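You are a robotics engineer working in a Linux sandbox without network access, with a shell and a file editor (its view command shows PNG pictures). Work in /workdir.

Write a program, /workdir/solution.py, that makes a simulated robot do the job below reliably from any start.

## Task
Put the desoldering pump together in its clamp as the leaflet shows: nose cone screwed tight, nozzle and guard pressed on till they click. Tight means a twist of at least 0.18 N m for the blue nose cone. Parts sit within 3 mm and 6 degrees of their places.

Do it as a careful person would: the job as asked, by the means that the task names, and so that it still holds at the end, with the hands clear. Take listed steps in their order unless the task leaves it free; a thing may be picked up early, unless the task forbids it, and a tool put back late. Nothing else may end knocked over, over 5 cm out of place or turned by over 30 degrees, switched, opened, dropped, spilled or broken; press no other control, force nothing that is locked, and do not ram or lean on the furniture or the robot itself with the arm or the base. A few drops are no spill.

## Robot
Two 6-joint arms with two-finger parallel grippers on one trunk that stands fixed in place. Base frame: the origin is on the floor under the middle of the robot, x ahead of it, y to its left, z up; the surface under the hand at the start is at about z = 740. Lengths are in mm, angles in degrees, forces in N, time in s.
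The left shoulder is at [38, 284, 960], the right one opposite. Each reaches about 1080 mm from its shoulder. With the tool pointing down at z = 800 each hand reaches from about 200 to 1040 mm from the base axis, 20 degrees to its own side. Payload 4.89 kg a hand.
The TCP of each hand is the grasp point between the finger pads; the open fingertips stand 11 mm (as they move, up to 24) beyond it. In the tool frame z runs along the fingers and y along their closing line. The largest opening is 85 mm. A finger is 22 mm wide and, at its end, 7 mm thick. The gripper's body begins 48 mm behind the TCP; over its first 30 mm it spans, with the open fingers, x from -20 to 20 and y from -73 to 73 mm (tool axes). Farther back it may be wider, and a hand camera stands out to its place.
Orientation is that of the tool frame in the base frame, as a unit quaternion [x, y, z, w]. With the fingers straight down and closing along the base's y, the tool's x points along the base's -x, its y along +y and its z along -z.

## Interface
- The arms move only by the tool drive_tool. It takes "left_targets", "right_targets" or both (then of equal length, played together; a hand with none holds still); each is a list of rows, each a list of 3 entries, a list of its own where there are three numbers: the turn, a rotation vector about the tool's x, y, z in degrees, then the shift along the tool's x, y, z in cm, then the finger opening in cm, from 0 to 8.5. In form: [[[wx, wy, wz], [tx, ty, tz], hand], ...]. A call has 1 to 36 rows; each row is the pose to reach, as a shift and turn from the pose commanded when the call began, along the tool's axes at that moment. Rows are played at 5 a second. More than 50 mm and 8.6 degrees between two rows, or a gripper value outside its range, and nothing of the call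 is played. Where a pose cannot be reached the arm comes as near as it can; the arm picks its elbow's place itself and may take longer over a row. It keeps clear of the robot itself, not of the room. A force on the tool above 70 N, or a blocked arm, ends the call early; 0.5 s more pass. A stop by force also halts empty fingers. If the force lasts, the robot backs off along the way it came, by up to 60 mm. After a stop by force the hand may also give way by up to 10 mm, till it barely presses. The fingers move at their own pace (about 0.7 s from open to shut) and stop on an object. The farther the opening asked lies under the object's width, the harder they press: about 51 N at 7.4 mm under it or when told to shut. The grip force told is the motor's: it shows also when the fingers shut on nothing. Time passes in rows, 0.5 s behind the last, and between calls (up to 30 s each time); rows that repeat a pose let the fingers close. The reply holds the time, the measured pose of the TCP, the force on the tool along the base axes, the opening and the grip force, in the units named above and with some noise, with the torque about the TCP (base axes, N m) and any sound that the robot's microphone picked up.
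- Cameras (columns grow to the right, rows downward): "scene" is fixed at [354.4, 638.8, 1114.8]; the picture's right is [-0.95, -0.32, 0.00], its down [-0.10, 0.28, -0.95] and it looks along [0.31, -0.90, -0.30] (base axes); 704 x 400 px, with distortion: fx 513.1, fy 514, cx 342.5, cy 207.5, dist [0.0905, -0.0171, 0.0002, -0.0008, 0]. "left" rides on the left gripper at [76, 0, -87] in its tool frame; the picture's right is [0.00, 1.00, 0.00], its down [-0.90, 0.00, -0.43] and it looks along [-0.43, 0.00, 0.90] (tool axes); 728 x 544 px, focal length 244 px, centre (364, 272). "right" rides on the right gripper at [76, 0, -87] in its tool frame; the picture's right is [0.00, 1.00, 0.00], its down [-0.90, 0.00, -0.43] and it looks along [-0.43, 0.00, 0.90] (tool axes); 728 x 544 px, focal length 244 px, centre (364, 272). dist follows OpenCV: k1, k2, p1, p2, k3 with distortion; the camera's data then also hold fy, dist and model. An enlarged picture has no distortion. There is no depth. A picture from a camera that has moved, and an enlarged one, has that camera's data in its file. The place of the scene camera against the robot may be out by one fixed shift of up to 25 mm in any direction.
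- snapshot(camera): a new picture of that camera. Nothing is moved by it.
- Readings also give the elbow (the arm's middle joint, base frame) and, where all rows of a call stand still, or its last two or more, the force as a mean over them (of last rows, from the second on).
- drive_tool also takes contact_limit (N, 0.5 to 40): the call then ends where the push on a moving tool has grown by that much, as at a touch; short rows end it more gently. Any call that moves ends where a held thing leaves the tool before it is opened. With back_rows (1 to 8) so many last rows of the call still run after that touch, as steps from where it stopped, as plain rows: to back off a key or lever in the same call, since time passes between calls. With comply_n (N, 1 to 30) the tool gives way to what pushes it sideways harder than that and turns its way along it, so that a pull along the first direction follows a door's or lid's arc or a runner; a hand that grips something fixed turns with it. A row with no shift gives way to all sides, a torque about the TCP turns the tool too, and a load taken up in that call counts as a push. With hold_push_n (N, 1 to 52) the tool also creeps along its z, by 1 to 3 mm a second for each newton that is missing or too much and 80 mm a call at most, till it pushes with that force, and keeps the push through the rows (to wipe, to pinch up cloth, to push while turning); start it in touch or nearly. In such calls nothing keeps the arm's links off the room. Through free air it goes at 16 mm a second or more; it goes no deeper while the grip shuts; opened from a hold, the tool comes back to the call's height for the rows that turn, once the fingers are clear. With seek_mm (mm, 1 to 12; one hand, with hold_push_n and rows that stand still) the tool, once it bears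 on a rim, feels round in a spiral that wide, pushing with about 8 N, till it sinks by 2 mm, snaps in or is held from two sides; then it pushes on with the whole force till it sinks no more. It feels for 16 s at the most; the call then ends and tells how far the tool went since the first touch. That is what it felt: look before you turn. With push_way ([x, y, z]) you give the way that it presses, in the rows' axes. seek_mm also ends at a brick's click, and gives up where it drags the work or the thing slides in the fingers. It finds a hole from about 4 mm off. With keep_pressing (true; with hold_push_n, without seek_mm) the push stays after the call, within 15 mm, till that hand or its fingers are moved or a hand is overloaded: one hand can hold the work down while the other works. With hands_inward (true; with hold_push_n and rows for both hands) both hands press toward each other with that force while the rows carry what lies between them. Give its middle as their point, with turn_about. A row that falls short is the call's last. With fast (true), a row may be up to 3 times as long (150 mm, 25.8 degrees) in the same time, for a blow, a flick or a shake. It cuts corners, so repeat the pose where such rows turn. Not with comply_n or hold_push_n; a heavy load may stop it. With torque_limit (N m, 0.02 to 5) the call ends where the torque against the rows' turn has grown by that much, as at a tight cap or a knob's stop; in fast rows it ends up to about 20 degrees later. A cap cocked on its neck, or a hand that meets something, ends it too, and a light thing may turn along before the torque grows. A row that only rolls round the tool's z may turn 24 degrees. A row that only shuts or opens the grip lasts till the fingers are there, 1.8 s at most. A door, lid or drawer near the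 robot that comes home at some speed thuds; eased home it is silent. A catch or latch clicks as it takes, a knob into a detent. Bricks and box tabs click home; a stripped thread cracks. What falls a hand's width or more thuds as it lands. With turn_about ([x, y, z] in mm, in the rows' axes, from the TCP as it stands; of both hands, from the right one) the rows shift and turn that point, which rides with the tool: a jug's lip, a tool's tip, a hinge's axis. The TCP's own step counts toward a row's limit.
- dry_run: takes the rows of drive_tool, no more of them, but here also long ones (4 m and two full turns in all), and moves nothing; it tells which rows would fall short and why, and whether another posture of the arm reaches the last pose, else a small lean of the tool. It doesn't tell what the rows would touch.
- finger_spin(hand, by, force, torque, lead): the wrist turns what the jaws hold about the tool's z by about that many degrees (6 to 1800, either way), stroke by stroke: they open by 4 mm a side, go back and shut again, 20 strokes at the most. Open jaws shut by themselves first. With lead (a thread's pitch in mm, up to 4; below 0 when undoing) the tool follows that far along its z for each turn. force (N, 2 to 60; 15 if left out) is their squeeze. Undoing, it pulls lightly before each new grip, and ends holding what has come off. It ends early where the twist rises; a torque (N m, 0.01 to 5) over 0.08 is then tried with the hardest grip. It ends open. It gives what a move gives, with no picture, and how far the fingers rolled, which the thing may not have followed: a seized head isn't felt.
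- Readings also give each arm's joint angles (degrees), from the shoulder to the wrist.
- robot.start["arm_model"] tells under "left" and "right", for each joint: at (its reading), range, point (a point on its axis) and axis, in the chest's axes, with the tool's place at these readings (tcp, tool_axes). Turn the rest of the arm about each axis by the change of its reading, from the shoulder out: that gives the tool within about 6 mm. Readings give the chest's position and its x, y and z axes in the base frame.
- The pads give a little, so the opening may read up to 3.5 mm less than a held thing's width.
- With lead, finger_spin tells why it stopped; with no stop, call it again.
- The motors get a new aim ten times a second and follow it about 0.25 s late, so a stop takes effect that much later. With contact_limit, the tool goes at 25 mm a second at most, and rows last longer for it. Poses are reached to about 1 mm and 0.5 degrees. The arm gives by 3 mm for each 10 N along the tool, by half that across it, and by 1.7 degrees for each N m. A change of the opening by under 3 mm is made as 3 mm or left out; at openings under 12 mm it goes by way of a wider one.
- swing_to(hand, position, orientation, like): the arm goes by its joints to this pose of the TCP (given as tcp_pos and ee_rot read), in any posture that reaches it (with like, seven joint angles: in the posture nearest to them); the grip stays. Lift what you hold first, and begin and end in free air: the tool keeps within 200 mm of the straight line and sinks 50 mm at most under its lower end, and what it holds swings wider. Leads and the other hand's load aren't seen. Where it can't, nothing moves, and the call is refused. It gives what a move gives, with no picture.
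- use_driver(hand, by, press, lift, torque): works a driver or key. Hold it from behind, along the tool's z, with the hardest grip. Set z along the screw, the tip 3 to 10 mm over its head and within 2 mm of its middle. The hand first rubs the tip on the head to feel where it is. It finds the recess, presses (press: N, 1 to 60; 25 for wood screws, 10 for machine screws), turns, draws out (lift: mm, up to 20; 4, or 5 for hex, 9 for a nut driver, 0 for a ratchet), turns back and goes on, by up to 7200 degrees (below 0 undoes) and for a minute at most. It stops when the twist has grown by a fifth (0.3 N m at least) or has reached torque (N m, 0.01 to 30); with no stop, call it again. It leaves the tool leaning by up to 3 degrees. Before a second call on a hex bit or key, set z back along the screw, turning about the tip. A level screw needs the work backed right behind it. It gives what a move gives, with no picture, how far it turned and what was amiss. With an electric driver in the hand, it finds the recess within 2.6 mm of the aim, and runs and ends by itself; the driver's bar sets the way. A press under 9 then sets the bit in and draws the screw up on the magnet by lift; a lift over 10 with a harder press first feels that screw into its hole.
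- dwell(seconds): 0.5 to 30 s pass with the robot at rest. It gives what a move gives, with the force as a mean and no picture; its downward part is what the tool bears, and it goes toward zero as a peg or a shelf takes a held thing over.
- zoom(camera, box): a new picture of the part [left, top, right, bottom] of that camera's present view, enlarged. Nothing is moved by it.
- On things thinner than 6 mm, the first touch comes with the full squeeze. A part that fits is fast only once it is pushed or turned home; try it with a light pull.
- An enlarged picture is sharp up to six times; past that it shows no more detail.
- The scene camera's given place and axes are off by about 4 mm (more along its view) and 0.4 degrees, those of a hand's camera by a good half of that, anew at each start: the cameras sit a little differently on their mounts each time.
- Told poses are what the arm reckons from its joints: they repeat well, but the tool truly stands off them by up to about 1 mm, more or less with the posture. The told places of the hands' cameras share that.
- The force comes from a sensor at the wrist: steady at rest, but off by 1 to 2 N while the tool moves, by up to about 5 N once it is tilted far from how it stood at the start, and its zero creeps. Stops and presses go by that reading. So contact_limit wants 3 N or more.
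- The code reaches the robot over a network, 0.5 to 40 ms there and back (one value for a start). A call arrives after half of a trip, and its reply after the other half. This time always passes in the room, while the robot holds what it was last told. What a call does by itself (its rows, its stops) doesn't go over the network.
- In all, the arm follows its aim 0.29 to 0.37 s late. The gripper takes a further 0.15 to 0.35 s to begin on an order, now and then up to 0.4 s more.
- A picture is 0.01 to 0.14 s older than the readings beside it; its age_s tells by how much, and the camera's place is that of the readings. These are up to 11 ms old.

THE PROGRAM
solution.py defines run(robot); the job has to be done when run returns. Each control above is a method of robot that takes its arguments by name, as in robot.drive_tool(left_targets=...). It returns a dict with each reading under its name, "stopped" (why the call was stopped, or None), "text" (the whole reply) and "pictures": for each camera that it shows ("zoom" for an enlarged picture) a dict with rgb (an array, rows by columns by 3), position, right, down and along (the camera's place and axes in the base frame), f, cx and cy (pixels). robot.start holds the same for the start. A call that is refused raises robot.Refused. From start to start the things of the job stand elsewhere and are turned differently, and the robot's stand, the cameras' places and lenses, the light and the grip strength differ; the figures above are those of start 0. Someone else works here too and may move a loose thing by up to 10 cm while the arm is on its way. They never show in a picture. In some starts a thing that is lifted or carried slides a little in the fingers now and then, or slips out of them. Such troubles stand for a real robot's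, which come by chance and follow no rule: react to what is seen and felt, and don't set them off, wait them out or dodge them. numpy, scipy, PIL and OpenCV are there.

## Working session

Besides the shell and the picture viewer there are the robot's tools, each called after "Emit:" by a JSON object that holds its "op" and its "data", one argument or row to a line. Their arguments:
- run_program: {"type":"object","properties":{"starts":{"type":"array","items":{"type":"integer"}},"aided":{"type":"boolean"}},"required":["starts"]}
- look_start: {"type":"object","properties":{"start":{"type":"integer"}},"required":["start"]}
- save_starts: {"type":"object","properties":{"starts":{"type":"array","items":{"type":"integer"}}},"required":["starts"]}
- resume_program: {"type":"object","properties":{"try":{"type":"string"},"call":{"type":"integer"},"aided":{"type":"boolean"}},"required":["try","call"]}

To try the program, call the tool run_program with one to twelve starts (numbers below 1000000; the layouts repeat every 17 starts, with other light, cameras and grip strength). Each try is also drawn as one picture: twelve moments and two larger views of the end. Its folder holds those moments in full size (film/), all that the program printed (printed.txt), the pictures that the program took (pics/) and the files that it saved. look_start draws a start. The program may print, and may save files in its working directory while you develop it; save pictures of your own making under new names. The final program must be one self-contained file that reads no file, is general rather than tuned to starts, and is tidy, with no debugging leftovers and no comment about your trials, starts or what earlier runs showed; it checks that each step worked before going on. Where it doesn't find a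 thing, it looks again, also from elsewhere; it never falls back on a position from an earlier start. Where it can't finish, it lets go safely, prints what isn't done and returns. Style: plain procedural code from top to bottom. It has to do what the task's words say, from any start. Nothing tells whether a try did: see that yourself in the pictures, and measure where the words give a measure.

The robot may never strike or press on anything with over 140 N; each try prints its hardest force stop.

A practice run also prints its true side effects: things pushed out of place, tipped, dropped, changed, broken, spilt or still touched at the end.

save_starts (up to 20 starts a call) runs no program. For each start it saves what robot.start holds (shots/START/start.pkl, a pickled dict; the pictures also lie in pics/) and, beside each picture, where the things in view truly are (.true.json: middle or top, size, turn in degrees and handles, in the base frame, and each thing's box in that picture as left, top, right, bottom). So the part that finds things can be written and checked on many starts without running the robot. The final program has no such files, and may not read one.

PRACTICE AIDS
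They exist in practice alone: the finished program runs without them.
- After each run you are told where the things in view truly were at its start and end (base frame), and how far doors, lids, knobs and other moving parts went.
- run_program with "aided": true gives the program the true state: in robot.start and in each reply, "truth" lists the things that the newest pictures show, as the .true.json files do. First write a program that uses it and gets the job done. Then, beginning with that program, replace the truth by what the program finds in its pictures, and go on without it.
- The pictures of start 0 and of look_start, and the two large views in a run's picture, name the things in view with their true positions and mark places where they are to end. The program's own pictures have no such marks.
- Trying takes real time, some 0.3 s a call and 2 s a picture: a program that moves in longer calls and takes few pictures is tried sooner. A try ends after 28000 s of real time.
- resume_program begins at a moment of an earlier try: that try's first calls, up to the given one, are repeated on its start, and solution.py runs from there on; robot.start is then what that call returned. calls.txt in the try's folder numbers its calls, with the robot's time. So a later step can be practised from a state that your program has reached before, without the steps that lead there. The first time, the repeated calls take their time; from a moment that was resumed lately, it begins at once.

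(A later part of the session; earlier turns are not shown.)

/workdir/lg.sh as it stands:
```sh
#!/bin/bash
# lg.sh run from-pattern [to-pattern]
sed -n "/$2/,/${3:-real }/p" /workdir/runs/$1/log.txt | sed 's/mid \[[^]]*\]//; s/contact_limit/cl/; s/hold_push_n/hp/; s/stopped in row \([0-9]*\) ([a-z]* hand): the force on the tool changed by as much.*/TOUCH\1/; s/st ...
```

```bash
cd /workdir && for s in 69 72 75; do echo "=== $s"; W=170 ./lg.sh 022_start$s "STEP fit_part nozzle" | uniq -f1 | head -60; done
```

```text
=== 69
 615.2 STEP fit_part nozzle after call 272
 623.3 survey rim [631.2 -16.4 887. ] boards [(0, array([665.5, 184.5]), 262), (1, array([ 663.5, -184.5]), 267)] known ['nozzle', 'guard']
 623.3 pick_up nozzle
 623.3 plan_grasp grasp(right cost 1.6 fit False at [ 652.7 -153.6 774.4] lean 1 pitch 90 hold [-18.1 0. 15. ] open 44)
 633.6 fit [80] <nozzle [ 647.1 -167.2 756. ] tilt 88.8 hd 69> sup 0.88 moved [-0.2 0.1 -0.1]
 633.6 fit [80] <small socket [ 632.9 -146.8 750. ] tilt 0.0 hd -177> sup 0.87 moved [-0.3 1.2 -0. ]
 633.6 plan_grasp grasp(right cost 0.8 fit False at [ 652.4 -153.5 774.5] lean 1 pitch 90 hold [-18.1 0. 15. ] open 44)
 641.1 drive r 13 [652.7, -153.3, 774.6] off [0.3 0.2 0.1] F [0.0, 0.3, 0.2] Tz 0.03 op 44.4 0.0 {'cl': 6} 
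 642.7 drive r 3 [652.7, -153.3, 774.6] off [0.2 0.2 0.1] F [0.2, 0.5, 0.3] Tz 0.02 op 30.0 17.4 {} 
 644.8 lay_down right
 649.3 drive r 7 [537.3, -150.9, 772.2] off [-0.1 0.4 -0.2] F [0.0, 0.3, -0.1] Tz 0.02 op 30.0 17.3 {'cl': 5} 
 651.8 drive r 11 [537.6, -151.0, 764.8] off [0.2 0.3 3.4] F [0.1, 0.4, 0.6] Tz 0.04 op 30.0 16.5 {'cl': 4} TOUCH10
 653.5 drive r 3 [537.6, -151.0, 764.9] off [0. 0. 0.1] F [0.4, 0.1, 0.0] Tz 0.04 op 42.2 0.0 {} 
 661.1 survey rim [631.2 -16.4 887. ] boards [(0, array([665.5, 184.5]), 262), (1, array([ 663.5, -184.5]), 267)] known ['guard']
 661.1 inspect nozzle [20]
 675.7 fit [83, 84] <nozzle [ 523.9 -157.3 745.9] tilt 88.8 hd 29> sup 0.74 moved 
 675.7 pick_up nozzle
 675.7 plan_grasp grasp(right cost 3.5 fit True at [ 541.2 -147.6 766.9] lean 1 pitch 90 hold [-20.4 0. 20.3] open 26)
 683.4 fit [85] <nozzle [ 523.6 -157.2 746.2] tilt 89.3 hd 29> sup 0.58 moved [-0.3 0.1 0.1]
 683.4 plan_grasp grasp(right cost 2.7 fit True at [ 541.1 -147.5 766.8] lean 1 pitch 90 hold [-20.4 0. 20.3] open 26)
 685.2 drive r 3 [540.7, -147.6, 801.6] off [ 0. 0.1 -0.1] F [0.0, 0.3, 0.0] Tz 0.01 op 26.3 0.0 {} 
 688.4 drive r 13 [541.6, -147.4, 766.6] off [ 0.5 0.1 -0.2] F [-0.1, 0.0, -0.1] Tz 0.02 op 26.3 0.1 {'cl': 6} 
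 690.3 drive r 3 [541.6, -147.4, 766.6] off [ 0.4 0.1 -0.1] F [-0.2, 0.0, 0.3] Tz 0.02 op 11.8 28.8 {} 
 692.4 set_on right nozzle
 702.2 watch [86, 87] rim [631.2 -16.3 887. ] moved [-0. 0. 0.] sup 0.79
 702.2 fit [86, 87] <nozzle [632.1 -15.8 941.9] tilt 0.8 hd 26> sup 0.58 moved [0.7 0.4 1. ]
 702.2 fit [86, 87] <nozzle [631.5 -16.2 941.5] tilt 1.5 hd 31> sup 0.50 moved [0.1 0. 0.6]
 708.0 drive r 9 [614.1, -28.2, 942.2] off [0.4 0.3 4.6] F [1.6, 2.8, 0.4] Tz -0.12 op 11.8 29.8 {'cl': 4} TOUCH7
 710.5 drive r 9 [613.9, -28.3, 941.4] off [-0.2 -0.1 -0.8] F [1.0, 2.8, 8.6] Tz -0.15 op 11.8 28.7 {'hp': 10} 
 713.0 drive r 9 [613.4, -28.3, 940.5] off [-0.6 -0.1 -1.5] F [2.0, 2.7, 16.8] Tz -0.11 op 11.8 29.8 {'hp': 17} 
 715.5 drive r 9 [613.5, -28.7, 935.3] off [ 0.1 -0.4 -5.2] F [1.6, 2.5, 20.4] Tz -0.17 op 11.8 29.4 {'hp': 24} 
 718.0 drive r 9 [613.4, -28.5, 932.1] off [-0.1 0.2 -3.2] F [3.0, 3.3, 29.8] Tz -0.17 op 11.8 28.7 {'hp': 30} 
 720.0 drive r 3 [613.4, -28.5, 932.1] off [0. 0. 0.] F [1.0, 2.8, 1.4] Tz -0.15 op 25.9 0.1 {} 
 722.1 look_at_seat right nozzle
 724.8 watch [89, 90] rim [631.5 -16.3 887. ] moved [0.3 0.1 0. ] sup 0.79
 724.8 fit [89, 90] <nozzle [630.5 -16.8 919.7] tilt 3.7 hd -164> sup 0.60 moved [-1. -0.5 4.7]
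 724.8 press <nozzle [630.5 -16.8 919.7] tilt 3.7 hd -164>
 729.1 PRINT nozzle: no clear way for the right hand
 729.1 STEP park left after call 320
 729.1 STEP park right after call 320
 729.1 PRINT right: no clear way for the right hand
 729.1 PRINT Not fitted: nozzle, guard
 729.1 real 1125 s, cpu 107 s, 91 pictures
=== 72
 599.9 STEP fit_part nozzle after call 265
 607.4 survey rim [633.5 -99. 887. ] boards [(0, array([712.5, 93.5]), 266), (1, array([ 660.5, -287.5]), 256)] known ['nozzle', 'guard']
 607.4 pick_up nozzle
 607.4 plan_grasp grasp(right cost 2.2 fit True at [ 637.8 -246.4 788.5] lean 0 pitch 0 hold [ 0. 0. 34.5] open 26)
 616.5 fit [80] <nozzle [ 637.3 -246.5 754. ] tilt 0.0 hd -88> sup 0.64 moved [-0.4 -0.1 0. ]
 616.5 plan_grasp grasp(right cost 1.4 fit True at [ 637.3 -246.5 788.5] lean 0 pitch 0 hold [ 0. 0. 34.5] open 26)
 623.4 drive r 13 [637.8, -246.8, 788.8] off [ 0.5 -0.3 0.3] F [0.2, -1.0, 0.4] Tz 0.02 op 26.5 0.1 {'cl': 6} 
 625.0 drive r 3 [637.7, -246.7, 788.8] off [ 0.2 -0.1 0.2] F [0.8, -0.8, 0.7] Tz 0.02 op 11.9 23.1 {} 
 627.1 set_on right nozzle
 629.8 PRINT nozzle: no clear way for the left hand
 636.4 survey rim [633.5 -99. 887. ] boards [(0, array([712.5, 93.5]), 266), (1, array([ 660.5, -287.5]), 256)] known ['guard']
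 636.4 set_on right nozzle
 643.5 PRINT nozzle: no clear way for the left hand
 650.0 survey rim [633.5 -99. 887. ] boards [(0, array([712.5, 93.5]), 266), (1, array([ 660.5, -287.5]), 256)] known ['guard']
 650.0 set_on right nozzle
 657.2 PRINT nozzle: no clear way for the left hand
 663.8 survey rim [633.5 -99. 887. ] boards [(0, array([712.5, 93.5]), 266), (1, array([ 660.5, -287.5]), 256)] known ['guard']
 663.8 set_on right nozzle
 670.9 PRINT nozzle: no clear way for the left hand
 672.6 STEP g right after call 299
 672.6 lay_down right
 677.5 drive r 7 [741.3, -116.7, 783.1] off [0.3 0.3 0.3] F [0.5, -1.3, 0.1] Tz 0.02 op 11.9 23.0 {'cl': 5} 
 680.3 drive r 11 [741.2, -116.6, 774.8] off [0.2 0.4 3. ] F [0.5, -0.4, 0.8] Tz 0.03 op 11.9 23.3 {'cl': 4} TOUCH11
 682.0 drive r 3 [741.2, -116.6, 774.9] off [0. 0. 0.1] F [0.4, -0.8, 0.0] Tz 0.02 op 24.1 0.0 {} 
 684.0 STEP park left after call 304
 684.0 STEP park right after call 304
 689.1 PRINT Not fitted: nozzle, guard
 689.1 real 1081 s, cpu 101 s, 87 pictures
=== 75
 623.8 STEP fit_part nozzle after call 283
 631.6 survey rim [610.7 -5. 887. ] boards [(0, array([620.5, 187. ]), 262), (1, array([ 621.5, -199. ]), 265)] known ['nozzle', 'guard']
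 631.6 pick_up nozzle
 631.6 plan_grasp grasp(right cost 3.3 fit False at [ 577.8 -140. 776. ] lean 2 pitch 90 hold [-19.7 -6. 15. ] open 44)
 642.5 fit [82] <nozzle [ 590.9 -130.6 756.4] tilt 90.6 hd -121> sup 0.68 moved [ 0. -0.9 -0.3]
 642.5 fit [82] <small socket [ 591.3 -159.7 750. ] tilt 0.0 hd -40> sup 0.47 moved [-1.2 1.8 0. ]
 642.5 plan_grasp grasp(right cost 2.0 fit False at [ 576.6 -139.7 774.3] lean 1 pitch 90 hold [-18.1 -7.5 15. ] open 44)
 649.7 drive r 13 [576.9, -139.3, 774.6] off [0.3 0.4 0.3] F [0.3, 0.4, 0.2] Tz 0.0 op 44.5 0.1 {'cl': 6} 
 651.5 drive r 3 [576.8, -139.3, 774.7] off [0.1 0.3 0.3] F [0.4, 0.1, 0.0] Tz 0.0 op 30.0 16.4 {} 
 653.6 lay_down right
 662.5 drive r 7 [501.7, -146.7, 773.2] off [-0. -0.6 -0.1] F [0.3, -0.3, 0.4] Tz 0.01 op 30.0 16.5 {'cl': 5} 
 665.2 drive r 11 [501.7, -146.4, 765.5] off [-0. -0.3 3.2] F [0.9, -0.2, 0.7] Tz 0.01 op 30.0 16.4 {'cl': 4} TOUCH11
 666.8 drive r 3 [501.7, -146.4, 765.5] off [0. 0. 0.] F [0.8, -0.4, 0.3] Tz 0.01 op 42.2 0.1 {} 
 674.4 survey rim [610.7 -5. 887. ] boards [(1, array([ 621.5, -199. ]), 265), (0, array([620.5, 187. ]), 262)] known ['guard']
 674.4 inspect nozzle [20]
 688.4 fit [85, 86] <nozzle [ 486.9 -148.2 746.8] tilt 91.5 hd 32> sup 0.64 moved 
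 688.4 pick_up nozzle
 688.4 plan_grasp grasp(right cost 3.5 fit True at [ 504.5 -137.2 766.5] lean 2 pitch 90 hold [-20.4 0. 20.3] open 26)
 696.4 fit [87] <nozzle [ 485.8 -149. 746.3] tilt 90.0 hd 33> sup 0.56 moved [-1. -0.8 -0.4]
 696.4 plan_grasp grasp(right cost 2.7 fit True at [ 502.8 -137.9 766.6] lean 0 pitch 90 hold [-20.4 0. 20.3] open 26)
 701.5 drive r 13 [502.7, -137.7, 766.2] off [-0.1 0.2 -0.4] F [0.5, -0.1, 0.1] Tz 0.02 op 26.2 0.1 {'cl': 6} 
 703.8 drive r 3 [502.6, -137.7, 766.2] off [-0.2 0.2 -0.3] F [0.7, 0.1, 0.4] Tz 0.02 op 12.5 31.5 {} 
 705.9 set_on right nozzle
 715.9 watch [88, 89] rim [610.8 -4.1 887. ] moved [0.1 0.9 0. ] sup 0.78
 715.9 fit [88, 89] <nozzle [611.7 -5.1 942.4] tilt 0.6 hd 37> sup 0.56 moved [0.9 1.1 0.9]
 715.9 fit [88, 89] <nozzle [611.2 -5.8 941.8] tilt 0.9 hd 36> sup 0.44 moved [0.3 0.4 0.3]
 721.8 drive r 9 [593.6, -17.4, 941.2] off [ 0.4 -0.3 4.1] F [3.3, -2.5, -0.3] Tz 0.71 op 12.5 31.2 {'cl': 4} TOUCH8
 724.3 drive r 9 [592.7, -17.7, 939.3] off [-0.9 -0.3 -1.9] F [3.7, -2.9, 10.3] Tz 0.74 op 12.5 30.9 {'hp': 10} 
 726.8 drive r 9 [592.5, -17.7, 938.3] off [-0.2 0. -1. ] F [2.0, -4.4, 17.0] Tz 0.72 op 12.5 31.0 {'hp': 17} 
 729.2 drive r 9 [592.8, -17.4, 932.7] off [ 0.2 0.3 -6.3] F [4.8, -2.9, 22.9] Tz 0.76 op 12.5 30.2 {'hp': 24} HEARD snap
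 731.9 drive r 3 [592.8, -17.4, 932.7] off [0. 0. 0.] F [3.4, -3.0, -0.6] Tz 0.76 op 25.8 0.0 {} 
 734.0 look_at_seat right nozzle
 736.6 watch [91, 92] rim [610.5 -4.6 887. ] moved [-0.3 -0.6 0. ] sup 0.76
 736.6 fit [91, 92] <nozzle [609.8 -4.7 915.4] tilt 0.7 hd -127> sup 0.76 moved [-0.7 -0.1 0.4]
 736.6 STEP fit_part guard after call 329
 740.8 PRINT guard: no clear way for the right hand
 740.8 STEP park left after call 330
 740.8 STEP park right after call 330
 740.8 PRINT right: no clear way for the right hand
 740.8 PRINT Not fitted: guard
 740.8 real 1133 s, cpu 106 s, 93 pictures
```

```bash
cd /workdir && for s in 81; do echo "=== $s"; W=170 ./lg.sh 022_start$s "STEP fit_part nozzle" | uniq -f1 | head -130; done
```

```text
=== 81
 684.9 STEP fit_part nozzle after call 297
 692.4 survey rim [846.6 -21.2 887. ] boards [(1, array([ 875., -214.]), -90), (0, array([884.5, 166.5]), 265)] known ['nozzle', 'guard']
 692.4 pick_up nozzle
 692.4 plan_grasp grasp(right cost 2.2 fit False at [ 836.4 -163. 776. ] lean 1 pitch 90 hold [-19.7 0. 15. ] open 44)
 702.1 fit [90] <nozzle [ 822.2 -171.4 756.3] tilt 90.2 hd 31> sup 0.89 moved [-0.9 -0.6 -0.3]
 702.1 fit [90] <small socket [ 841. -181.5 750. ] tilt 0.0 hd -96> sup 0.87 moved [-2. -2.5 -0. ]
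 702.1 plan_grasp grasp(right cost 0.9 fit False at [ 835. -163.6 774.3] lean 0 pitch 90 hold [-18.1 0. 15. ] open 44)
 709.2 drive r 13 [835.8, -163.7, 774.4] off [ 0.8 -0.1 0.1] F [-0.3, -0.7, 0.9] Tz 0.02 op 44.5 0.1 {'cl': 6} 
 711.1 drive r 3 [835.8, -163.7, 774.5] off [ 0.5 -0.1 0.2] F [-0.5, -0.8, 1.0] Tz 0.02 op 30.0 20.9 {} 
 713.9 lay_down right
 717.8 drive r 7 [749.1, -163.7, 772.3] off [ 0. 0.4 -0.2] F [-0.1, -0.9, 0.6] Tz 0.02 op 30.0 19.6 {'cl': 5} 
 720.5 drive r 11 [749.5, -163.7, 764.6] off [0.4 0.4 3.1] F [-0.4, -0.4, 1.1] Tz 0.01 op 30.0 19.7 {'cl': 4} TOUCH11
 722.2 drive r 3 [749.5, -163.7, 764.6] off [0. 0. 0.] F [-0.4, -0.6, 0.5] Tz 0.02 op 42.0 0.1 {} 
 731.0 survey rim [846.6 -21.2 887. ] boards [(1, array([ 875., -214.]), -90), (0, array([884.5, 166.5]), 265)] known ['guard']
 731.0 inspect nozzle [20]
 746.3 fit [93, 94] <nozzle [ 740.9 -173.7 748. ] tilt 90.2 hd 51> sup 0.59 moved 
 746.3 pick_up nozzle
 746.3 plan_grasp grasp(right cost 3.6 fit True at [ 753.8 -158. 766.6] lean 0 pitch 90 hold [-20.4 0. 20.3] open 26)
 754.1 fit [95] <nozzle [ 739.9 -175.3 746.1] tilt 89.6 hd 51> sup 0.70 moved [-1. -1.6 -0.1]
 754.1 plan_grasp grasp(right cost 2.8 fit True at [ 752.6 -159.7 766.7] lean 0 pitch 90 hold [-20.4 0. 20.3] open 26)
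 759.4 drive r 13 [753.0, -159.8, 766.9] off [ 0.4 -0.1 0.2] F [-0.4, -0.1, 0.6] Tz 0.02 op 26.8 0.1 {'cl': 6} 
 761.1 drive r 3 [753.0, -159.9, 766.9] off [ 0.3 -0.2 0.2] F [-0.2, -0.6, 0.9] Tz 0.02 op 12.0 25.7 {} 
 763.3 set_on right nozzle
 773.3 watch [96, 97] rim [846.3 -21.4 887. ] moved [-0.3 -0.2 0. ] sup 0.79
 773.3 fit [96, 97] <nozzle [847.9 -20.3 939.5] tilt 0.4 hd -157> sup 0.71 moved [ 2.2 0.8 -1.1]
 773.3 fit [96, 97] <nozzle [847.5 -20.7 939.4] tilt 0.1 hd 19> sup 0.68 moved [ 1.8 0.4 -1.2]
 778.9 drive r 9 [825.2, -30.0, 944.2] off [-0.7 0.6 4.7] F [-0.6, 3.5, -4.0] Tz -0.46 op 12.0 26.6 {'cl': 4} TOUCH7
 781.5 drive r 9 [825.6, -30.8, 942.1] off [ 0.4 -0.8 -2.1] F [0.6, 4.2, 9.6] Tz -0.55 op 12.0 26.0 {'hp': 10} 
 784.0 drive r 9 [825.0, -31.1, 940.5] off [-0.6 -0.3 -1.6] F [-2.2, 1.4, 16.5] Tz -0.57 op 12.0 25.9 {'hp': 17} 
 786.5 drive r 9 [824.0, -31.4, 933.0] off [-1. -0.3 -7.5] F [-1.4, 1.2, 20.9] Tz -0.54 op 12.0 25.6 {'hp': 24} 
 789.1 drive r 3 [824.0, -31.5, 933.0] off [ 0. -0.1 0. ] F [-0.5, 3.9, -4.6] Tz -0.53 op 26.0 0.2 {} 
 791.2 look_at_seat right nozzle
 794.5 watch [99, 100] rim [846.6 -21.1 887. ] moved [0.3 0.3 0. ] sup 0.81
 794.5 fit [99, 100] <nozzle [844.9 -22.1 918.8] tilt 1.9 hd -158> sup 0.61 moved [-1.7 -1.1 3.8]
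 794.5 press <nozzle [844.9 -22.1 918.8] tilt 1.9 hd -158>
 802.8 drive r 8 [844.7, -22.5, 976.1] off [ 0.2 -0.2 -0.4] F [-0.4, -0.5, 0.4] Tz 0.03 op 0.0 28.4 {'cl': 5} 
 804.7 drive r 8 [844.4, -22.1, 973.1] off [-0.1 0.2 4.6] F [-0.3, -0.5, 1.1] Tz 0.02 op 0.0 25.5 {'cl': 4} TOUCH7
 807.2 drive r 9 [844.1, -22.2, 972.6] off [-0.3 -0.1 -0.5] F [-0.6, -1.0, 14.6] Tz 0.02 op 0.0 26.0 {'hp': 15} 
 809.7 drive r 9 [844.3, -22.2, 972.7] off [-0. -0.1 -0.2] F [-3.7, -1.8, 24.6] Tz 0.02 op 0.0 25.8 {'hp': 25} 
 812.2 drive r 9 [844.2, -22.1, 972.3] off [-0.1 0.1 -0.6] F [-2.6, -1.9, 35.1] Tz 0.02 op 0.0 25.8 {'hp': 35} 
 814.7 drive r 9 [845.4, -21.6, 970.8] off [ 1.1 0.5 -1.9] F [-0.2, -1.2, 44.2] Tz 0.02 op 0.0 25.5 {'hp': 45} 
 818.5 = right
 818.5 look_at_seat right nozzle
 821.8 watch [101, 102] rim [846.7 -20.9 887. ] moved [0.1 0.2 0. ] sup 0.79
 821.8 fit [101, 102] <nozzle [846.6 -21.7 917.3] tilt 5.0 hd -162> sup 0.86 moved [-0.1 -0.8 2.3]
 821.8 press <nozzle [846.6 -21.7 917.3] tilt 5.0 hd -162>
 827.6 drive r 9 [845.9, -22.2, 975.4] off [-0.3 -0.3 0.3] F [-0.4, -0.2, 0.7] Tz 0.01 op 0.0 29.5 {'cl': 5} 
 829.7 drive r 8 [846.0, -22.1, 971.2] off [-0.2 -0.2 4.1] F [-0.5, -0.6, 1.0] Tz 0.02 op 0.0 26.3 {'cl': 4} TOUCH8
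 832.2 drive r 9 [845.9, -22.1, 970.9] off [-0.1 0. -0.3] F [-0.7, -0.8, 14.1] Tz 0.02 op 0.0 26.2 {'hp': 15} 
 834.8 drive r 9 [845.9, -22.1, 970.7] off [-0.1 0. -0.4] F [-1.8, -1.3, 24.0] Tz 0.02 op 0.0 26.5 {'hp': 25} 
 838.0 drive r 3 [846.7, -22.1, 1005.9] off [ 0.5 -0.2 -0.2] F [-0.3, -0.6, -0.7] Tz 0.0 op 50.0 0.1 {} 
 838.0 = right
 838.0 look_at_seat right nozzle
 838.0 watch [103, 104] rim [846.7 -21. 887. ] moved [-0.1 -0.1 0. ] sup 0.80
 838.0 fit [103, 104] <nozzle [846.5 -21.8 917.2] tilt 4.6 hd -162> sup 0.85 moved [-0.1 -0.8 2.2]
 838.0 press <nozzle [846.5 -21.8 917.2] tilt 4.6 hd -162>
 843.9 drive r 8 [846.6, -22.1, 975.0] off [ 0.5 -0.1 0. ] F [-1.0, -0.6, 0.5] Tz 0.02 op 0.0 29.1 {'cl': 5} 
 846.0 drive r 8 [846.7, -22.1, 971.2] off [ 0.6 -0.1 4.2] F [-0.3, -0.2, 1.0] Tz 0.02 op 0.0 25.6 {'cl': 4} TOUCH8
 848.5 drive r 9 [846.7, -22.1, 970.9] off [ 0. 0. -0.3] F [-0.7, -0.6, 16.2] Tz 0.01 op 0.0 25.8 {'hp': 15} 
 851.0 drive r 9 [846.6, -22.2, 970.7] off [-0.1 -0.1 -0.4] F [-1.3, -1.2, 24.9] Tz 0.01 op 0.0 26.3 {'hp': 25} 
 854.2 drive r 3 [846.7, -22.2, 1005.3] off [ 0.6 -0.2 -0.7] F [-0.8, -0.7, -1.0] Tz -0.01 op 50.5 0.1 {} 
 854.2 = right
 854.2 look_at_seat right nozzle
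 854.2 watch [105, 106] rim [846.5 -20.9 887. ] moved [-0.1 0. 0. ] sup 0.80
 854.2 fit [105, 106] <nozzle [846.4 -21.8 917.3] tilt 4.4 hd -160> sup 0.82 moved [-0.2 -0.9 2.3]
 854.2 press <nozzle [846.4 -21.8 917.3] tilt 4.4 hd -160>
 860.2 drive r 8 [846.6, -22.0, 975.2] off [ 0.7 -0. 0.2] F [-0.7, -0.6, 0.2] Tz 0.02 op 0.0 29.0 {'cl': 5} 
 862.2 drive r 8 [846.1, -22.1, 971.0] off [ 0.2 -0.1 4. ] F [-0.2, -0.4, 1.0] Tz 0.02 op 0.0 26.1 {'cl': 4} TOUCH7
 864.7 drive r 9 [846.0, -22.1, 970.7] off [-0.1 0. -0.3] F [-1.2, -0.8, 14.1] Tz 0.02 op 0.0 25.9 {'hp': 15} 
 868.4 = right
 868.4 PRINT nozzle: the nozzle does not go home
 874.6 survey rim [846.5 -20.9 887. ] boards [(1, array([ 875., -214.]), -90), (0, array([884.5, 166.5]), 265)] known ['guard']
 874.6 look_at_seat left nozzle
 879.8 watch [109, 110] rim [846.3 -20.4 887. ] moved [-0.3 0.5 0. ] sup 0.75
 879.8 fit [109, 110] <nozzle [846.2 -21.5 917. ] tilt 3.8 hd -170> sup 0.79 moved [-0. -1.1 2. ]
 879.8 press <nozzle [846.2 -21.5 917. ] tilt 3.8 hd -170>
 890.1 drive r 8 [846.2, -21.9, 974.5] off [ 0.4 -0.2 -0.3] F [-0.5, -0.6, 0.2] Tz 0.0 op 0.0 26.1 {'cl': 5} 
 892.1 drive r 8 [845.9, -21.6, 971.0] off [0.1 0.1 4.2] F [-0.6, -0.6, 1.3] Tz 0.01 op 0.0 26.5 {'cl': 4} TOUCH7
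 894.6 drive r 9 [845.9, -21.6, 970.6] off [ 0. 0. -0.4] F [-2.0, -1.1, 15.7] Tz 0.01 op 0.0 25.7 {'hp': 15} 
 897.7 = right
 897.7 look_at_seat right nozzle
 902.2 watch [111, 112] rim [846.5 -21. 887. ] moved [ 0.3 -0.5 0. ] sup 0.79
 902.2 fit [111, 112] <nozzle [846.4 -21.7 917.1] tilt 4.0 hd -159> sup 0.86 moved [-0.1 -0.8 2.1]
 902.2 press <nozzle [846.4 -21.7 917.1] tilt 4.0 hd -159>
 907.5 drive r 9 [846.1, -21.6, 975.3] off [0.1 0.3 0.4] F [-0.6, -0.4, 0.1] Tz 0.01 op 0.0 25.7 {'cl': 5} 
 909.6 drive r 8 [845.9, -21.8, 971.0] off [-0.1 0.1 4.1] F [-0.5, -0.7, 1.1] Tz 0.03 op 0.0 26.1 {'cl': 4} TOUCH8
 912.1 drive r 9 [845.8, -21.8, 970.6] off [-0.1 0. -0.4] F [-0.8, -0.7, 14.5] Tz 0.01 op 0.0 25.4 {'hp': 15} 
 915.1 = right
 915.1 look_at_seat right nozzle
 915.1 watch [113, 114] rim [846.5 -21. 887. ] moved [-0.1 -0.1 -0. ] sup 0.80
 915.1 fit [113, 114] <nozzle [846.3 -21.8 917.2] tilt 3.9 hd -160> sup 0.85 moved [-0.2 -0.8 2.2]
 915.1 press <nozzle [846.3 -21.8 917.2] tilt 3.9 hd -160>
 921.4 drive r 9 [846.4, -21.6, 975.2] off [0.5 0.4 0.3] F [-0.4, -0.8, 0.5] Tz 0.01 op 0.0 29.0 {'cl': 5} 
 923.4 drive r 8 [846.3, -22.0, 971.0] off [0.4 0. 4.1] F [-0.5, -0.3, 1.1] Tz 0.01 op 0.0 25.8 {'cl': 4} TOUCH8
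 925.9 drive r 9 [846.2, -21.9, 970.6] off [-0.1 0.1 -0.4] F [-0.9, -0.9, 16.0] Tz 0.01 op 0.0 26.1 {'hp': 15} 
 929.2 = right
 929.2 look_at_seat right nozzle
 929.2 watch [115, 116] rim [846.6 -20.9 887. ] moved [0.1 0.1 0. ] sup 0.81
 929.2 fit [115, 116] <nozzle [846.5 -21.7 917.1] tilt 4.0 hd -159> sup 0.85 moved [-0.2 -0.8 2.1]
 929.2 press <nozzle [846.5 -21.7 917.1] tilt 4.0 hd -159>
 935.3 drive r 8 [846.3, -21.6, 975.2] off [0.3 0.3 0.4] F [-0.2, -0.4, 0.6] Tz 0.01 op 0.0 29.3 {'cl': 5} 
 937.3 drive r 8 [846.3, -21.7, 970.9] off [0.3 0.2 4.1] F [-0.8, -0.7, 1.3] Tz 0.01 op 0.0 25.8 {'cl': 4} TOUCH8
 939.8 drive r 9 [846.2, -21.7, 970.5] off [-0.1 0. -0.4] F [-1.3, -1.1, 14.0] Tz 0.02 op 0.0 25.9 {'hp': 15} 
 943.9 = right
 943.9 PRINT nozzle: the nozzle does not go home
 950.1 survey rim [846.6 -20.9 887. ] boards [(1, array([ 875., -214.]), -90), (0, array([884.5, 166.5]), 265)] known ['guard']
 950.1 look_at_seat left nozzle
 955.3 watch [119, 120] rim [846.2 -20.5 887. ] moved [-0.4 0.4 0. ] sup 0.75
 955.3 fit [119, 120] <nozzle [846.2 -21.6 917. ] tilt 3.6 hd -170> sup 0.80 moved [-0. -1.1 2. ]
 955.3 press <nozzle [846.2 -21.6 917. ] tilt 3.6 hd -170>
 965.8 drive r 8 [846.0, -21.6, 975.1] off [0.3 0.2 0.4] F [-0.5, 0.0, 0.6] Tz 0.01 op 0.0 26.1 {'cl': 5} 
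 967.8 drive r 8 [845.7, -21.7, 971.1] off [-0. 0.1 4.4] F [-0.8, -0.3, 1.1] Tz -0.01 op 0.0 25.9 {'cl': 4} TOUCH7
 970.3 drive r 9 [845.6, -21.7, 970.7] off [-0.1 0. -0.4] F [-1.3, -0.9, 16.0] Tz -0.01 op 0.0 25.8 {'hp': 15} 
 974.0 = right
 974.0 look_at_seat right nozzle
 978.5 watch [121, 122] rim [846.7 -21. 887. ] moved [ 0.5 -0.5 0. ] sup 0.78
 978.5 fit [121, 122] <nozzle [846.6 -21.7 916.7] tilt 3.6 hd -160> sup 0.84 moved [-0.1 -0.7 1.7]
 978.5 STEP fit_part guard after call 435
 986.1 survey rim [846.7 -21. 887. ] boards [(1, array([ 875., -214.]), -90), (0, array([884.5, 166.5]), 265)] known ['guard']
 986.1 pick_up guard
 986.1 plan_grasp grasp(right cost 2.9 fit True at [ 826.8 -222.2 779.4] lean 1 pitch 90 hold [-20.3 0. 15.5] open 32)
 996.2 fit [125] <guard [ 832. -208. 759.] tilt 89.9 hd -106> sup 0.91 moved [ 1.2 -0.6 0.1]
 996.2 fit [125] <small socket [ 841.2 -181.6 750. ] tilt 0.0 hd -96> sup 0.74 moved [ 0.2 -0.1 -0. ]
 996.2 plan_grasp grasp(right cost 2.1 fit True at [ 827.8 -222.9 779.3] lean 0 pitch 90 hold [-20.3 0. 15.5] open 32)
1002.0 drive r 13 [827.5, -223.0, 779.5] off [-0.3 -0.1 0.2] F [-0.3, -0.3, 0.7] Tz 0.0 op 32.0 0.0 {'cl': 6} 
1003.7 drive r 3 [827.5, -223.1, 779.5] off [-0.2 -0.2 0.1] F [-0.3, -0.5, 0.2] Tz 0.0 op 17.5 24.8 {} 
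1005.8 set_on right guard
1016.2 watch [126, 127] rim [846.8 -20.8 887. ] moved [0.2 0.2 0. ] sup 0.83
1016.2 fit [126, 127] <guard [845.9 -21. 962.9] tilt 0.1 hd -126> sup 0.86 moved [-0.1 -0.1 -0.5]
1016.2 fit [126, 127] <guard [845.9 -20.9 962.9] tilt 0.3 hd -144> sup 0.86 moved [-0.1 -0.1 -0.5]
```

```bash
cd /workdir && echo "=== 81 guard"; W=150 ./lg.sh 022_start81 "STEP fit_part guard" | tail -n +14| head -20;  echo "=== 71"; W=150 ./lg.sh 022_start71 "STEP fit_part nozzle" | uniq -f1 | grep -v "watch\|survey" | head -42; W=150 ./lg.sh 022_start71 "STEP fit_part nozzle" | grep -n "HEARD\|STEP"
```

```text
=== 81 guard
1023.2 drive r 12 [827.5, -29.5, 953.4] off [-1. -0. 0.] F [-1.0, 3.3, -3.9] Tz -0.54 op 17.5 24.1 {'cl': 4} 
1025.3 drive r 7 [828.3, -29.7, 942.3] off [-0.2 -0.2 2.9] F [-0.5, 3.9, -3.4] Tz -0.52 op 17.5 24.1 {'cl': 4} TOUCH7
1027.9 drive r 9 [827.6, -30.2, 940.6] off [-0.7 -0.5 -1.7] F [-2.9, 3.1, 9.2] Tz -0.52 op 17.5 24.8 {'hp': 10} HEARD snap
1030.4 drive r 3 [827.5, -30.2, 940.7] off [-0.1 0. 0.1] F [-0.8, 3.8, -4.2] Tz -0.53 op 32.0 0.2 {} 
1032.6 look_at_seat right guard
1034.8 watch [129, 130] rim [846.8 -21. 887. ] moved [-0. -0.2 0. ] sup 0.77
1034.8 fit [129, 130] <guard [846.7 -21.6 924.7] tilt 0.8 hd -136> sup 0.87 moved [-0.1 -0.6 1.2]
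1034.8 STEP park left after call 460
1038.7 STEP park right after call 461
1044.2 PRINT The pump is together.
1044.2 real 1458 s, cpu 138 s, 131 pictures
=== 71
 609.3 STEP fit_part nozzle after call 276
 616.9 pick_up nozzle
 616.9 plan_grasp grasp(right cost 2.1 fit True at [ 661.9 -174.3 788.5] lean 0 pitch 0 hold [ 0. 0. 34.5] open 26)
 625.8 fit [80] <nozzle [ 662.8 -174.1 754. ] tilt 0.0 hd -38> sup 0.64 moved [0.9 0.2 0. ]
 625.8 plan_grasp grasp(right cost 1.3 fit True at [ 662.8 -174.1 788.5] lean 0 pitch 0 hold [ 0. 0. 34.5] open 26)
 632.8 drive r 13 [662.7, -174.3, 788.6] off [-0.1 -0.2 0.1] F [-0.8, 0.3, -0.3] Tz 0.0 op 26.5 0.1 {'cl': 6} 
 634.6 drive r 3 [662.7, -174.3, 788.5] off [-0. -0.1 0. ] F [-0.8, 0.5, -0.5] Tz 0.0 op 12.0 23.6 {} 
 636.7 set_on right nozzle
 643.8 fit [81, 82] <nozzle [655.2 -20.3 941.5] tilt 12.2 hd 35> sup 0.26 moved [-7.8 -6.6 0.6]
 643.8 fit [81, 82] <nozzle [662.9 -13.6 940.9] tilt 0.2 hd -75> sup 0.39 moved [-0.2 0.2 -0. ]
 649.3 drive r 9 [662.7, -14.1, 956.8] off [-0. 0.1 4.3] F [-0.4, 0.9, 0.2] Tz 0.02 op 12.0 23.9 {'cl': 4} TOUCH7
 651.9 drive r 9 [662.9, -14.1, 956.0] off [ 0.2 0. -0.8] F [-2.5, -0.7, 9.2] Tz 0.01 op 12.0 23.1 {'hp': 10} 
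 654.3 drive r 9 [662.9, -14.0, 955.8] off [ 0.1 0.1 -0.8] F [-3.7, -1.1, 16.7] Tz 0.02 op 12.0 24.4 {'hp': 17} 
 656.7 drive r 9 [663.9, -13.6, 948.3] off [ 1.1 0.5 -8. ] F [-2.2, 0.2, 22.5] Tz 0.01 op 12.0 23.6 {'hp': 24} 
 659.2 drive r 9 [663.8, -13.6, 948.1] off [-0.1 0. -0.2] F [-3.9, -1.0, 30.2] Tz 0.03 op 12.0 23.8 {'hp': 30} 
 661.6 drive r 3 [663.8, -13.6, 948.1] off [-0.1 0. -0.1] F [-0.6, 0.0, -0.6] Tz 0.01 op 25.5 0.1 {} 
 663.7 look_at_seat right nozzle
 665.5 fit [84, 85] <nozzle [663.5 -13.2 918.5] tilt 1.6 hd 18> sup 0.43 moved [0.6 0.7 3.5]
 665.5 press <nozzle [663.5 -13.2 918.5] tilt 1.6 hd 18>
 670.7 drive r 8 [663.7, -12.6, 976.2] off [0.2 0.6 0. ] F [-0.9, 0.2, -0.3] Tz 0.01 op 0.0 31.5 {'cl': 5} 
 672.5 drive r 8 [663.7, -12.6, 973.4] off [0.2 0.6 5.2] F [-0.9, 0.2, 0.4] Tz 0.0 op 0.0 31.2 {'cl': 4} TOUCH6
 674.9 drive r 9 [664.0, -12.9, 972.6] off [ 0.3 -0.3 -0.8] F [-1.3, 0.6, 14.8] Tz 0.02 op 0.0 28.8 {'hp': 15} 
 677.3 drive r 9 [664.6, -12.7, 972.1] off [ 0.8 -0. -1.1] F [-0.4, -0.9, 24.4] Tz 0.01 op 0.0 28.8 {'hp': 25} 
 679.8 drive r 9 [664.4, -12.9, 971.4] off [ 0.4 -0.2 -1.4] F [-1.7, -1.8, 33.9] Tz 0.05 op 0.0 28.6 {'hp': 35} 
 682.2 drive r 9 [664.4, -12.9, 971.1] off [ 0. 0. -0.3] F [-4.1, -3.3, 45.3] Tz 0.06 op 0.0 29.3 {'hp': 45} 
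 685.5 = right
 685.5 look_at_seat right nozzle
 685.5 fit [86, 87] <nozzle [663.2 -13.6 917.9] tilt 4.4 hd 14> sup 0.64 moved [0.2 0.6 2.9]
 685.5 press <nozzle [663.2 -13.6 917.9] tilt 4.4 hd 14>
 691.1 drive r 8 [663.0, -13.5, 976.2] off [-0.2 0.1 0.6] F [-0.6, 0.2, -0.9] Tz -0.01 op 0.0 31.7 {'cl': 5} 
 692.9 drive r 8 [663.1, -13.5, 972.0] off [-0.1 0.1 4.4] F [-0.8, 0.3, 0.7] Tz -0.01 op 0.0 31.9 {'cl': 4} TOUCH7
 695.4 drive r 9 [663.4, -13.4, 971.7] off [ 0.3 0.1 -0.3] F [-2.9, -1.0, 13.5] Tz 0.0 op 0.0 28.8 {'hp': 15} 
 697.8 drive r 9 [663.9, -13.5, 971.4] off [ 0.7 -0. -0.5] F [-2.6, -0.1, 24.4] Tz 0.03 op 0.0 28.8 {'hp': 25} 
 700.2 drive r 9 [663.9, -13.6, 971.3] off [ 0.5 -0.1 -0.5] F [-4.3, -1.4, 33.9] Tz 0.05 op 0.0 28.9 {'hp': 35} 
 702.7 drive r 9 [663.8, -13.4, 970.9] off [ 0.2 0.1 -0.7] F [-6.4, -2.2, 44.8] Tz 0.05 op 0.0 29.6 {'hp': 45} 
 706.0 = right
 706.0 look_at_seat right nozzle
 706.0 fit [88, 89] <nozzle [663.4 -13.3 917.6] tilt 4.9 hd 11> sup 0.61 moved [0.5 0.6 2.6]
 706.0 press <nozzle [663.4 -13.3 917.6] tilt 4.9 hd 11>
 712.0 drive r 9 [663.3, -13.3, 975.3] off [-0.1 -0. 0. ] F [-0.8, 0.6, -0.6] Tz 0.01 op 0.0 30.1 {'cl': 5} 
 713.9 drive r 8 [663.3, -13.2, 972.1] off [-0.1 0.1 4.8] F [-1.0, 0.3, 0.7] Tz -0.01 op 0.0 30.2 {'cl': 4} TOUCH7
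 716.3 drive r 9 [663.6, -13.0, 971.6] off [ 0.3 0.2 -0.5] F [-2.6, -0.6, 14.7] Tz 0.0 op 0.0 29.1 {'hp': 15} 
1: 609.3 STEP fit_part nozzle after call 276
74: 775.4 drive r 9 [663.7, -12.7, 969.6] off [-0.3 0.1 -1.4] F [-8.1, -3.6, 46.0] Tz -0.02 op 0.0 29.4 {'hp': 45} HEARD snap
105: 834.6 STEP fit_part guard after call 393
123: 882.8 STEP park left after call 417
124: 886.9 STEP park right after call 418
```

```bash
cd /workdir && for s in 70 73; do echo "=== $s"; W=150 ./lg.sh 022_start$s "STEP fit_part nozzle" | grep -v "watch\|survey\|plan_grasp\|pick_up\|{} $"| head -50; done
```

```text
=== 70
 639.9 STEP fit_part nozzle after call 295
 657.0 fit [85] <nozzle [748.1 -59.9 756.1] tilt 89.4 hd -33> sup 0.89 moved [ 0.1 0.2 -0.1]
 657.0 fit [85] <small socket [721.3 -81. 750. ] tilt 0.0 hd -57> sup 0.81 moved [ 3. 1. -0.]
 664.3 drive r 13 [757.1, -65.9, 777.0] off [-0.3 -0. 0.4] F [1.7, 0.1, 0.1] Tz 0.01 op 26.4 0.0 {'cl': 6} 
 668.4 lay_down right
 673.4 drive r 7 [618.7, -85.6, 774.7] off [ 0.1 -0.4 -0.3] F [1.4, -0.1, 0.4] Tz 0.01 op 12.0 19.6 {'cl': 5} 
 675.9 drive r 11 [618.8, -85.5, 767.1] off [ 0.2 -0.3 3.1] F [1.5, -0.5, 0.2] Tz 0.01 op 12.0 20.4 {'cl': 4} TOUCH10
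 685.5 inspect nozzle [20]
 699.9 fit [88, 89] <nozzle [608.1 -91. 745.4] tilt 89.5 hd 31> sup 0.80 moved 
 707.1 fit [90] <nozzle [608.4 -90.5 746.1] tilt 89.5 hd 31> sup 0.71 moved [ 0.3 0.5 -0. ]
 712.3 drive r 13 [625.7, -80.2, 766.2] off [ 0.1 -0. -0.5] F [0.8, 0.7, 0.5] Tz 0.02 op 26.4 0.1 {'cl': 6} 
 716.2 set_on right nozzle
 726.0 fit [91, 92] <nozzle [713.9 89.8 941.8] tilt 0.7 hd -141> sup 0.57 moved [1.4 1.3 0.9]
 726.0 fit [91, 92] <nozzle [712.8 88.7 941.2] tilt 1.1 hd 35> sup 0.42 moved [0.3 0.2 0.3]
 731.5 drive r 9 [695.9, 76.1, 942.4] off [-0.1 0.3 4.7] F [-7.5, 2.3, -0.7] Tz -0.96 op 12.0 28.8 {'cl': 4} TOUCH7
 734.0 drive r 9 [695.7, 75.8, 941.1] off [-0.2 -0.3 -1.3] F [-6.0, 2.1, 10.9] Tz -0.87 op 12.0 29.4 {'hp': 10} 
 736.5 drive r 9 [695.6, 75.8, 939.1] off [-0.2 -0.2 -2.9] F [-5.9, 2.3, 15.3] Tz -0.91 op 12.0 29.0 {'hp': 17} 
 738.9 drive r 9 [695.8, 76.0, 933.4] off [ 0.2 0.2 -5.7] F [-5.9, 2.6, 24.2] Tz -0.97 op 12.0 29.5 {'hp': 24} 
 741.4 drive r 9 [695.7, 75.9, 933.2] off [-0.1 -0.1 -0.2] F [-5.4, 3.1, 29.7] Tz -0.97 op 12.0 28.9 {'hp': 30} 
 746.1 look_at_seat right nozzle
 748.8 fit [94, 95] <nozzle [712.7 88.3 919.4] tilt 4.5 hd -148> sup 0.80 moved [-0.3 0.1 4.4]
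 748.8 press <nozzle [712.7 88.3 919.4] tilt 4.5 hd -148>
 757.9 drive r 9 [712.2, 88.6, 976.9] off [-0.5 0.3 -0.2] F [1.1, -0.1, 0.7] Tz 0.0 op 0.0 38.7 {'cl': 5} 
 760.1 drive r 8 [713.1, 88.7, 973.0] off [0.4 0.4 3.9] F [0.7, 0.2, 0.7] Tz 0.0 op 0.0 37.7 {'cl': 4} TOUCH8
 762.5 drive r 9 [713.2, 89.1, 972.6] off [ 0.1 0.4 -0.4] F [-0.3, -0.2, 15.9] Tz -0.01 op 0.0 37.9 {'hp': 15} 
 765.0 drive r 9 [713.6, 89.3, 968.1] off [ 0.5 0.5 -4.8] F [2.2, 1.7, 23.7] Tz 0.01 op 0.0 37.8 {'hp': 25} HEARD snap
 768.3 = right
 768.3 look_at_seat right nozzle
 770.9 fit [96, 97] <nozzle [712.3 87.1 916.6] tilt 0.3 hd 15> sup 0.75 moved [-0.6 -0.3 1.6]
 770.9 STEP fit_part guard after call 352
 788.2 fit [100] <guard [803.3 -69.1 759. ] tilt 90.1 hd 120> sup 0.91 moved [ 1.6 1.6 -0. ]
 793.7 drive r 13 [795.2, -56.2, 779.5] off [-0.3 -0.6 0.2] F [1.9, 0.1, 0.4] Tz 0.02 op 31.9 0.0 {'cl': 6} 
 797.6 set_on right guard
 807.4 fit [101, 102] <guard [714.2 87.4 963.8] tilt 0.2 hd -123> sup 0.83 moved [0.9 0.5 0.5]
 807.4 fit [101, 102] <guard [714.2 87.4 963.8] tilt 0.5 hd -137> sup 0.83 moved [1. 0.6 0.5]
 814.5 drive r 12 [695.6, 76.2, 952.0] off [-0. 0.3 0.2] F [-7.2, 2.0, -1.6] Tz -0.91 op 17.5 32.5 {'cl': 4} 
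 815.8 drive r 7 [695.3, 75.6, 948.2] off [-0.3 -0.3 10.4] F [-7.3, 2.1, -1.2] Tz -0.98 op 17.5 32.5 {'cl': 4} TOUCH4
 815.8 PRINT guard: the guard did not go in
 824.7 set_on right guard
 837.1 fit [105, 106] <guard [713.4 88.3 962.3] tilt 0.4 hd -178> sup 0.82 moved [-0. 0.1 -0. ]
 837.1 fit [105, 106] <guard [713.3 88.2 962.3] tilt 0.2 hd 101> sup 0.82 moved [-0.1 0.1 -0. ]
 844.2 drive r 12 [695.6, 75.7, 952.4] off [ 0.2 -0.1 0.6] F [-7.1, 2.1, -1.5] Tz -0.9 op 17.5 32.3 {'cl': 4} 
 846.0 drive r 7 [695.0, 75.8, 942.4] off [-0.4 0. 4.6] F [-7.0, 1.6, -2.3] Tz -0.9 op 17.5 32.7 {'cl': 4} TOUCH6
 848.5 drive r 9 [694.8, 75.3, 938.2] off [-0.2 -0.5 -4.2] F [-8.5, 0.2, 9.9] Tz -0.96 op 17.5 32.7 {'hp': 10} HEARD snap
 852.7 look_at_seat right guard
 854.5 fit [108, 109] <guard [712.7 88.5 922.9] tilt 1.0 hd -135> sup 0.90 moved [-0.2 0. -0.6]
 854.5 STEP park left after call 390
 858.7 STEP park right after call 391
 864.1 PRINT The pump is together.
 864.1 real 1326 s, cpu 122 s, 110 pictures
=== 73
 617.5 STEP fit_part nozzle after call 281
 634.0 fit [85] <nozzle [ 759.6 -135.3 756.1] tilt 89.3 hd -125> sup 0.76 moved [ 0.4 -0.2 0.1]
 639.0 drive r 13 [747.6, -151.5, 776.6] off [-0.5 0.2 -0.1] F [0.7, -0.1, 0.3] Tz 0.01 op 26.5 0.0 {'cl': 6} 
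 642.8 set_on right nozzle
 654.8 fit [86, 87] <nozzle [647.8 63.9 941.1] tilt 1.1 hd 31> sup 0.55 moved [-0. 0.1 0.2]
 654.8 fit [86, 87] <nozzle [647.9 63.8 941. ] tilt 0.5 hd 18> sup 0.55 moved [0.1 0. 0.1]
 660.3 drive r 9 [632.6, 50.3, 942.0] off [-0.1 0.4 3.9] F [-0.3, -2.1, 1.2] Tz 0.3 op 12.0 31.5 {'cl': 4} TOUCH8
 662.8 drive r 9 [632.3, 49.9, 940.9] off [-0.3 -0.4 -1.1] F [0.2, -2.0, 11.1] Tz 0.33 op 12.0 31.4 {'hp': 10} 
 665.2 drive r 9 [632.0, 49.5, 939.1] off [-0.5 -0.7 -2.6] F [0.6, -2.1, 16.1] Tz 0.33 op 12.0 31.9 {'hp': 17} 
 667.6 drive r 9 [632.0, 49.4, 933.5] off [ 0. -0.1 -5.6] F [1.1, -2.3, 20.4] Tz 0.35 op 12.0 31.9 {'hp': 24} 
 670.0 drive r 9 [631.9, 49.3, 933.2] off [-0.1 -0.1 -0.3] F [2.1, -1.9, 30.6] Tz 0.37 op 12.0 31.5 {'hp': 30} 
 674.5 look_at_seat right nozzle
 677.7 fit [89, 90] <nozzle [647.6 63.6 919.5] tilt 1.1 hd -162> sup 0.77 moved [-0.2 0.2 4.5]
 677.7 press <nozzle [647.6 63.6 919.5] tilt 1.1 hd -162>
 686.6 drive r 8 [647.8, 63.5, 976.8] off [ 0.2 -0.1 -0.4] F [0.4, 0.1, 0.2] Tz 0.01 op 0.0 41.1 {'cl': 5} 
 688.6 drive r 8 [648.1, 63.4, 973.4] off [ 0.5 -0.2 4.2] F [0.5, 0.0, 0.5] Tz 0.0 op 0.0 41.1 {'cl': 4} TOUCH7
 691.0 drive r 9 [648.1, 64.2, 972.9] off [ 0. 0.8 -0.5] F [0.2, 0.8, 14.5] Tz -0.02 op 0.0 41.1 {'hp': 15} 
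 693.4 drive r 9 [648.3, 64.1, 968.5] off [ 0.2 0.5 -4.8] F [-0.5, -0.4, 23.7] Tz -0.01 op 0.0 40.1 {'hp': 25} HEARD snap
 696.6 = right
 696.6 look_at_seat right nozzle
 699.8 fit [91, 92] <nozzle [647.8 63.2 915.1] tilt 1.2 hd 102> sup 0.78 moved [-0.2 0.1 0.1]
 699.8 STEP fit_part guard after call 318
 716.5 fit [95] <guard [ 693. -130. 759.] tilt 89.9 hd -99> sup 0.91 moved [-0.1 0.3 0. ]
 716.5 fit [95] <small socket [667.5 -99.7 750. ] tilt 0.0 hd -69> sup 0.77 moved [-0.4 3.3 -0. ]
 721.6 drive r 13 [691.0, -145.2, 779.0] off [ 0.4 0.1 -0.3] F [0.9, 0.3, 0.1] Tz -0.01 op 31.9 0.0 {'cl': 6} 
 725.4 set_on right guard
 735.3 fit [96, 97] <guard [644.5 59.9 968.5] tilt 37.1 hd -138> sup 0.41 moved [-3.7 -3.5 6.1]
 735.3 fit [96, 97] <guard [648.3 63.4 962.4] tilt 0.2 hd -173> sup 0.11 moved [ 0.1 0. -0. ]
 739.5 fit [98, 99] <guard [644. 60.4 956.2] tilt 0.3 hd 79> sup 0.80 moved [-4.7 -3.8 0.3]
 739.5 fit [98, 99] <guard [648.6 64.2 955.9] tilt 0.2 hd 123> sup 0.49 moved [-0.1 -0. -0. ]
 743.1 fit [100, 101] <guard [646.6 61.7 955.9] tilt 5.0 hd 44> sup 0.81 moved [-1.1 -1.3 -0.2]
 743.1 fit [100, 101] <guard [647.7 62.8 956.2] tilt 0.7 hd 58> sup 0.79 moved [-0. -0.2 0.1]
 749.7 drive r 11 [648.1, 63.5, 952.5] off [ 0.4 0.2 -0.5] F [0.8, -1.1, -0.2] Tz 0.19 op 17.2 32.0 {'cl': 4} 
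 751.7 drive r 7 [647.9, 63.4, 940.4] off [0.2 0.1 1.4] F [0.6, -1.3, 2.0] Tz 0.23 op 17.2 31.9 {'cl': 4} 
 754.3 drive r 9 [647.6, 63.6, 939.1] off [-0.1 0.3 -0.3] F [1.2, -1.4, 11.0] Tz 0.23 op 17.2 32.0 {'hp': 10} HEARD snap
 758.3 look_at_seat right guard
 760.0 fit [103, 104] <guard [647.5 63.2 923.2] tilt 0.8 hd 127> sup 0.90 moved [-0.3 -0.1 -0.3]
 760.0 STEP park left after call 349
 764.1 STEP park right after call 350
 767.9 PRINT The pump is together.
 767.9 real 1180 s, cpu 114 s, 105 pictures
```

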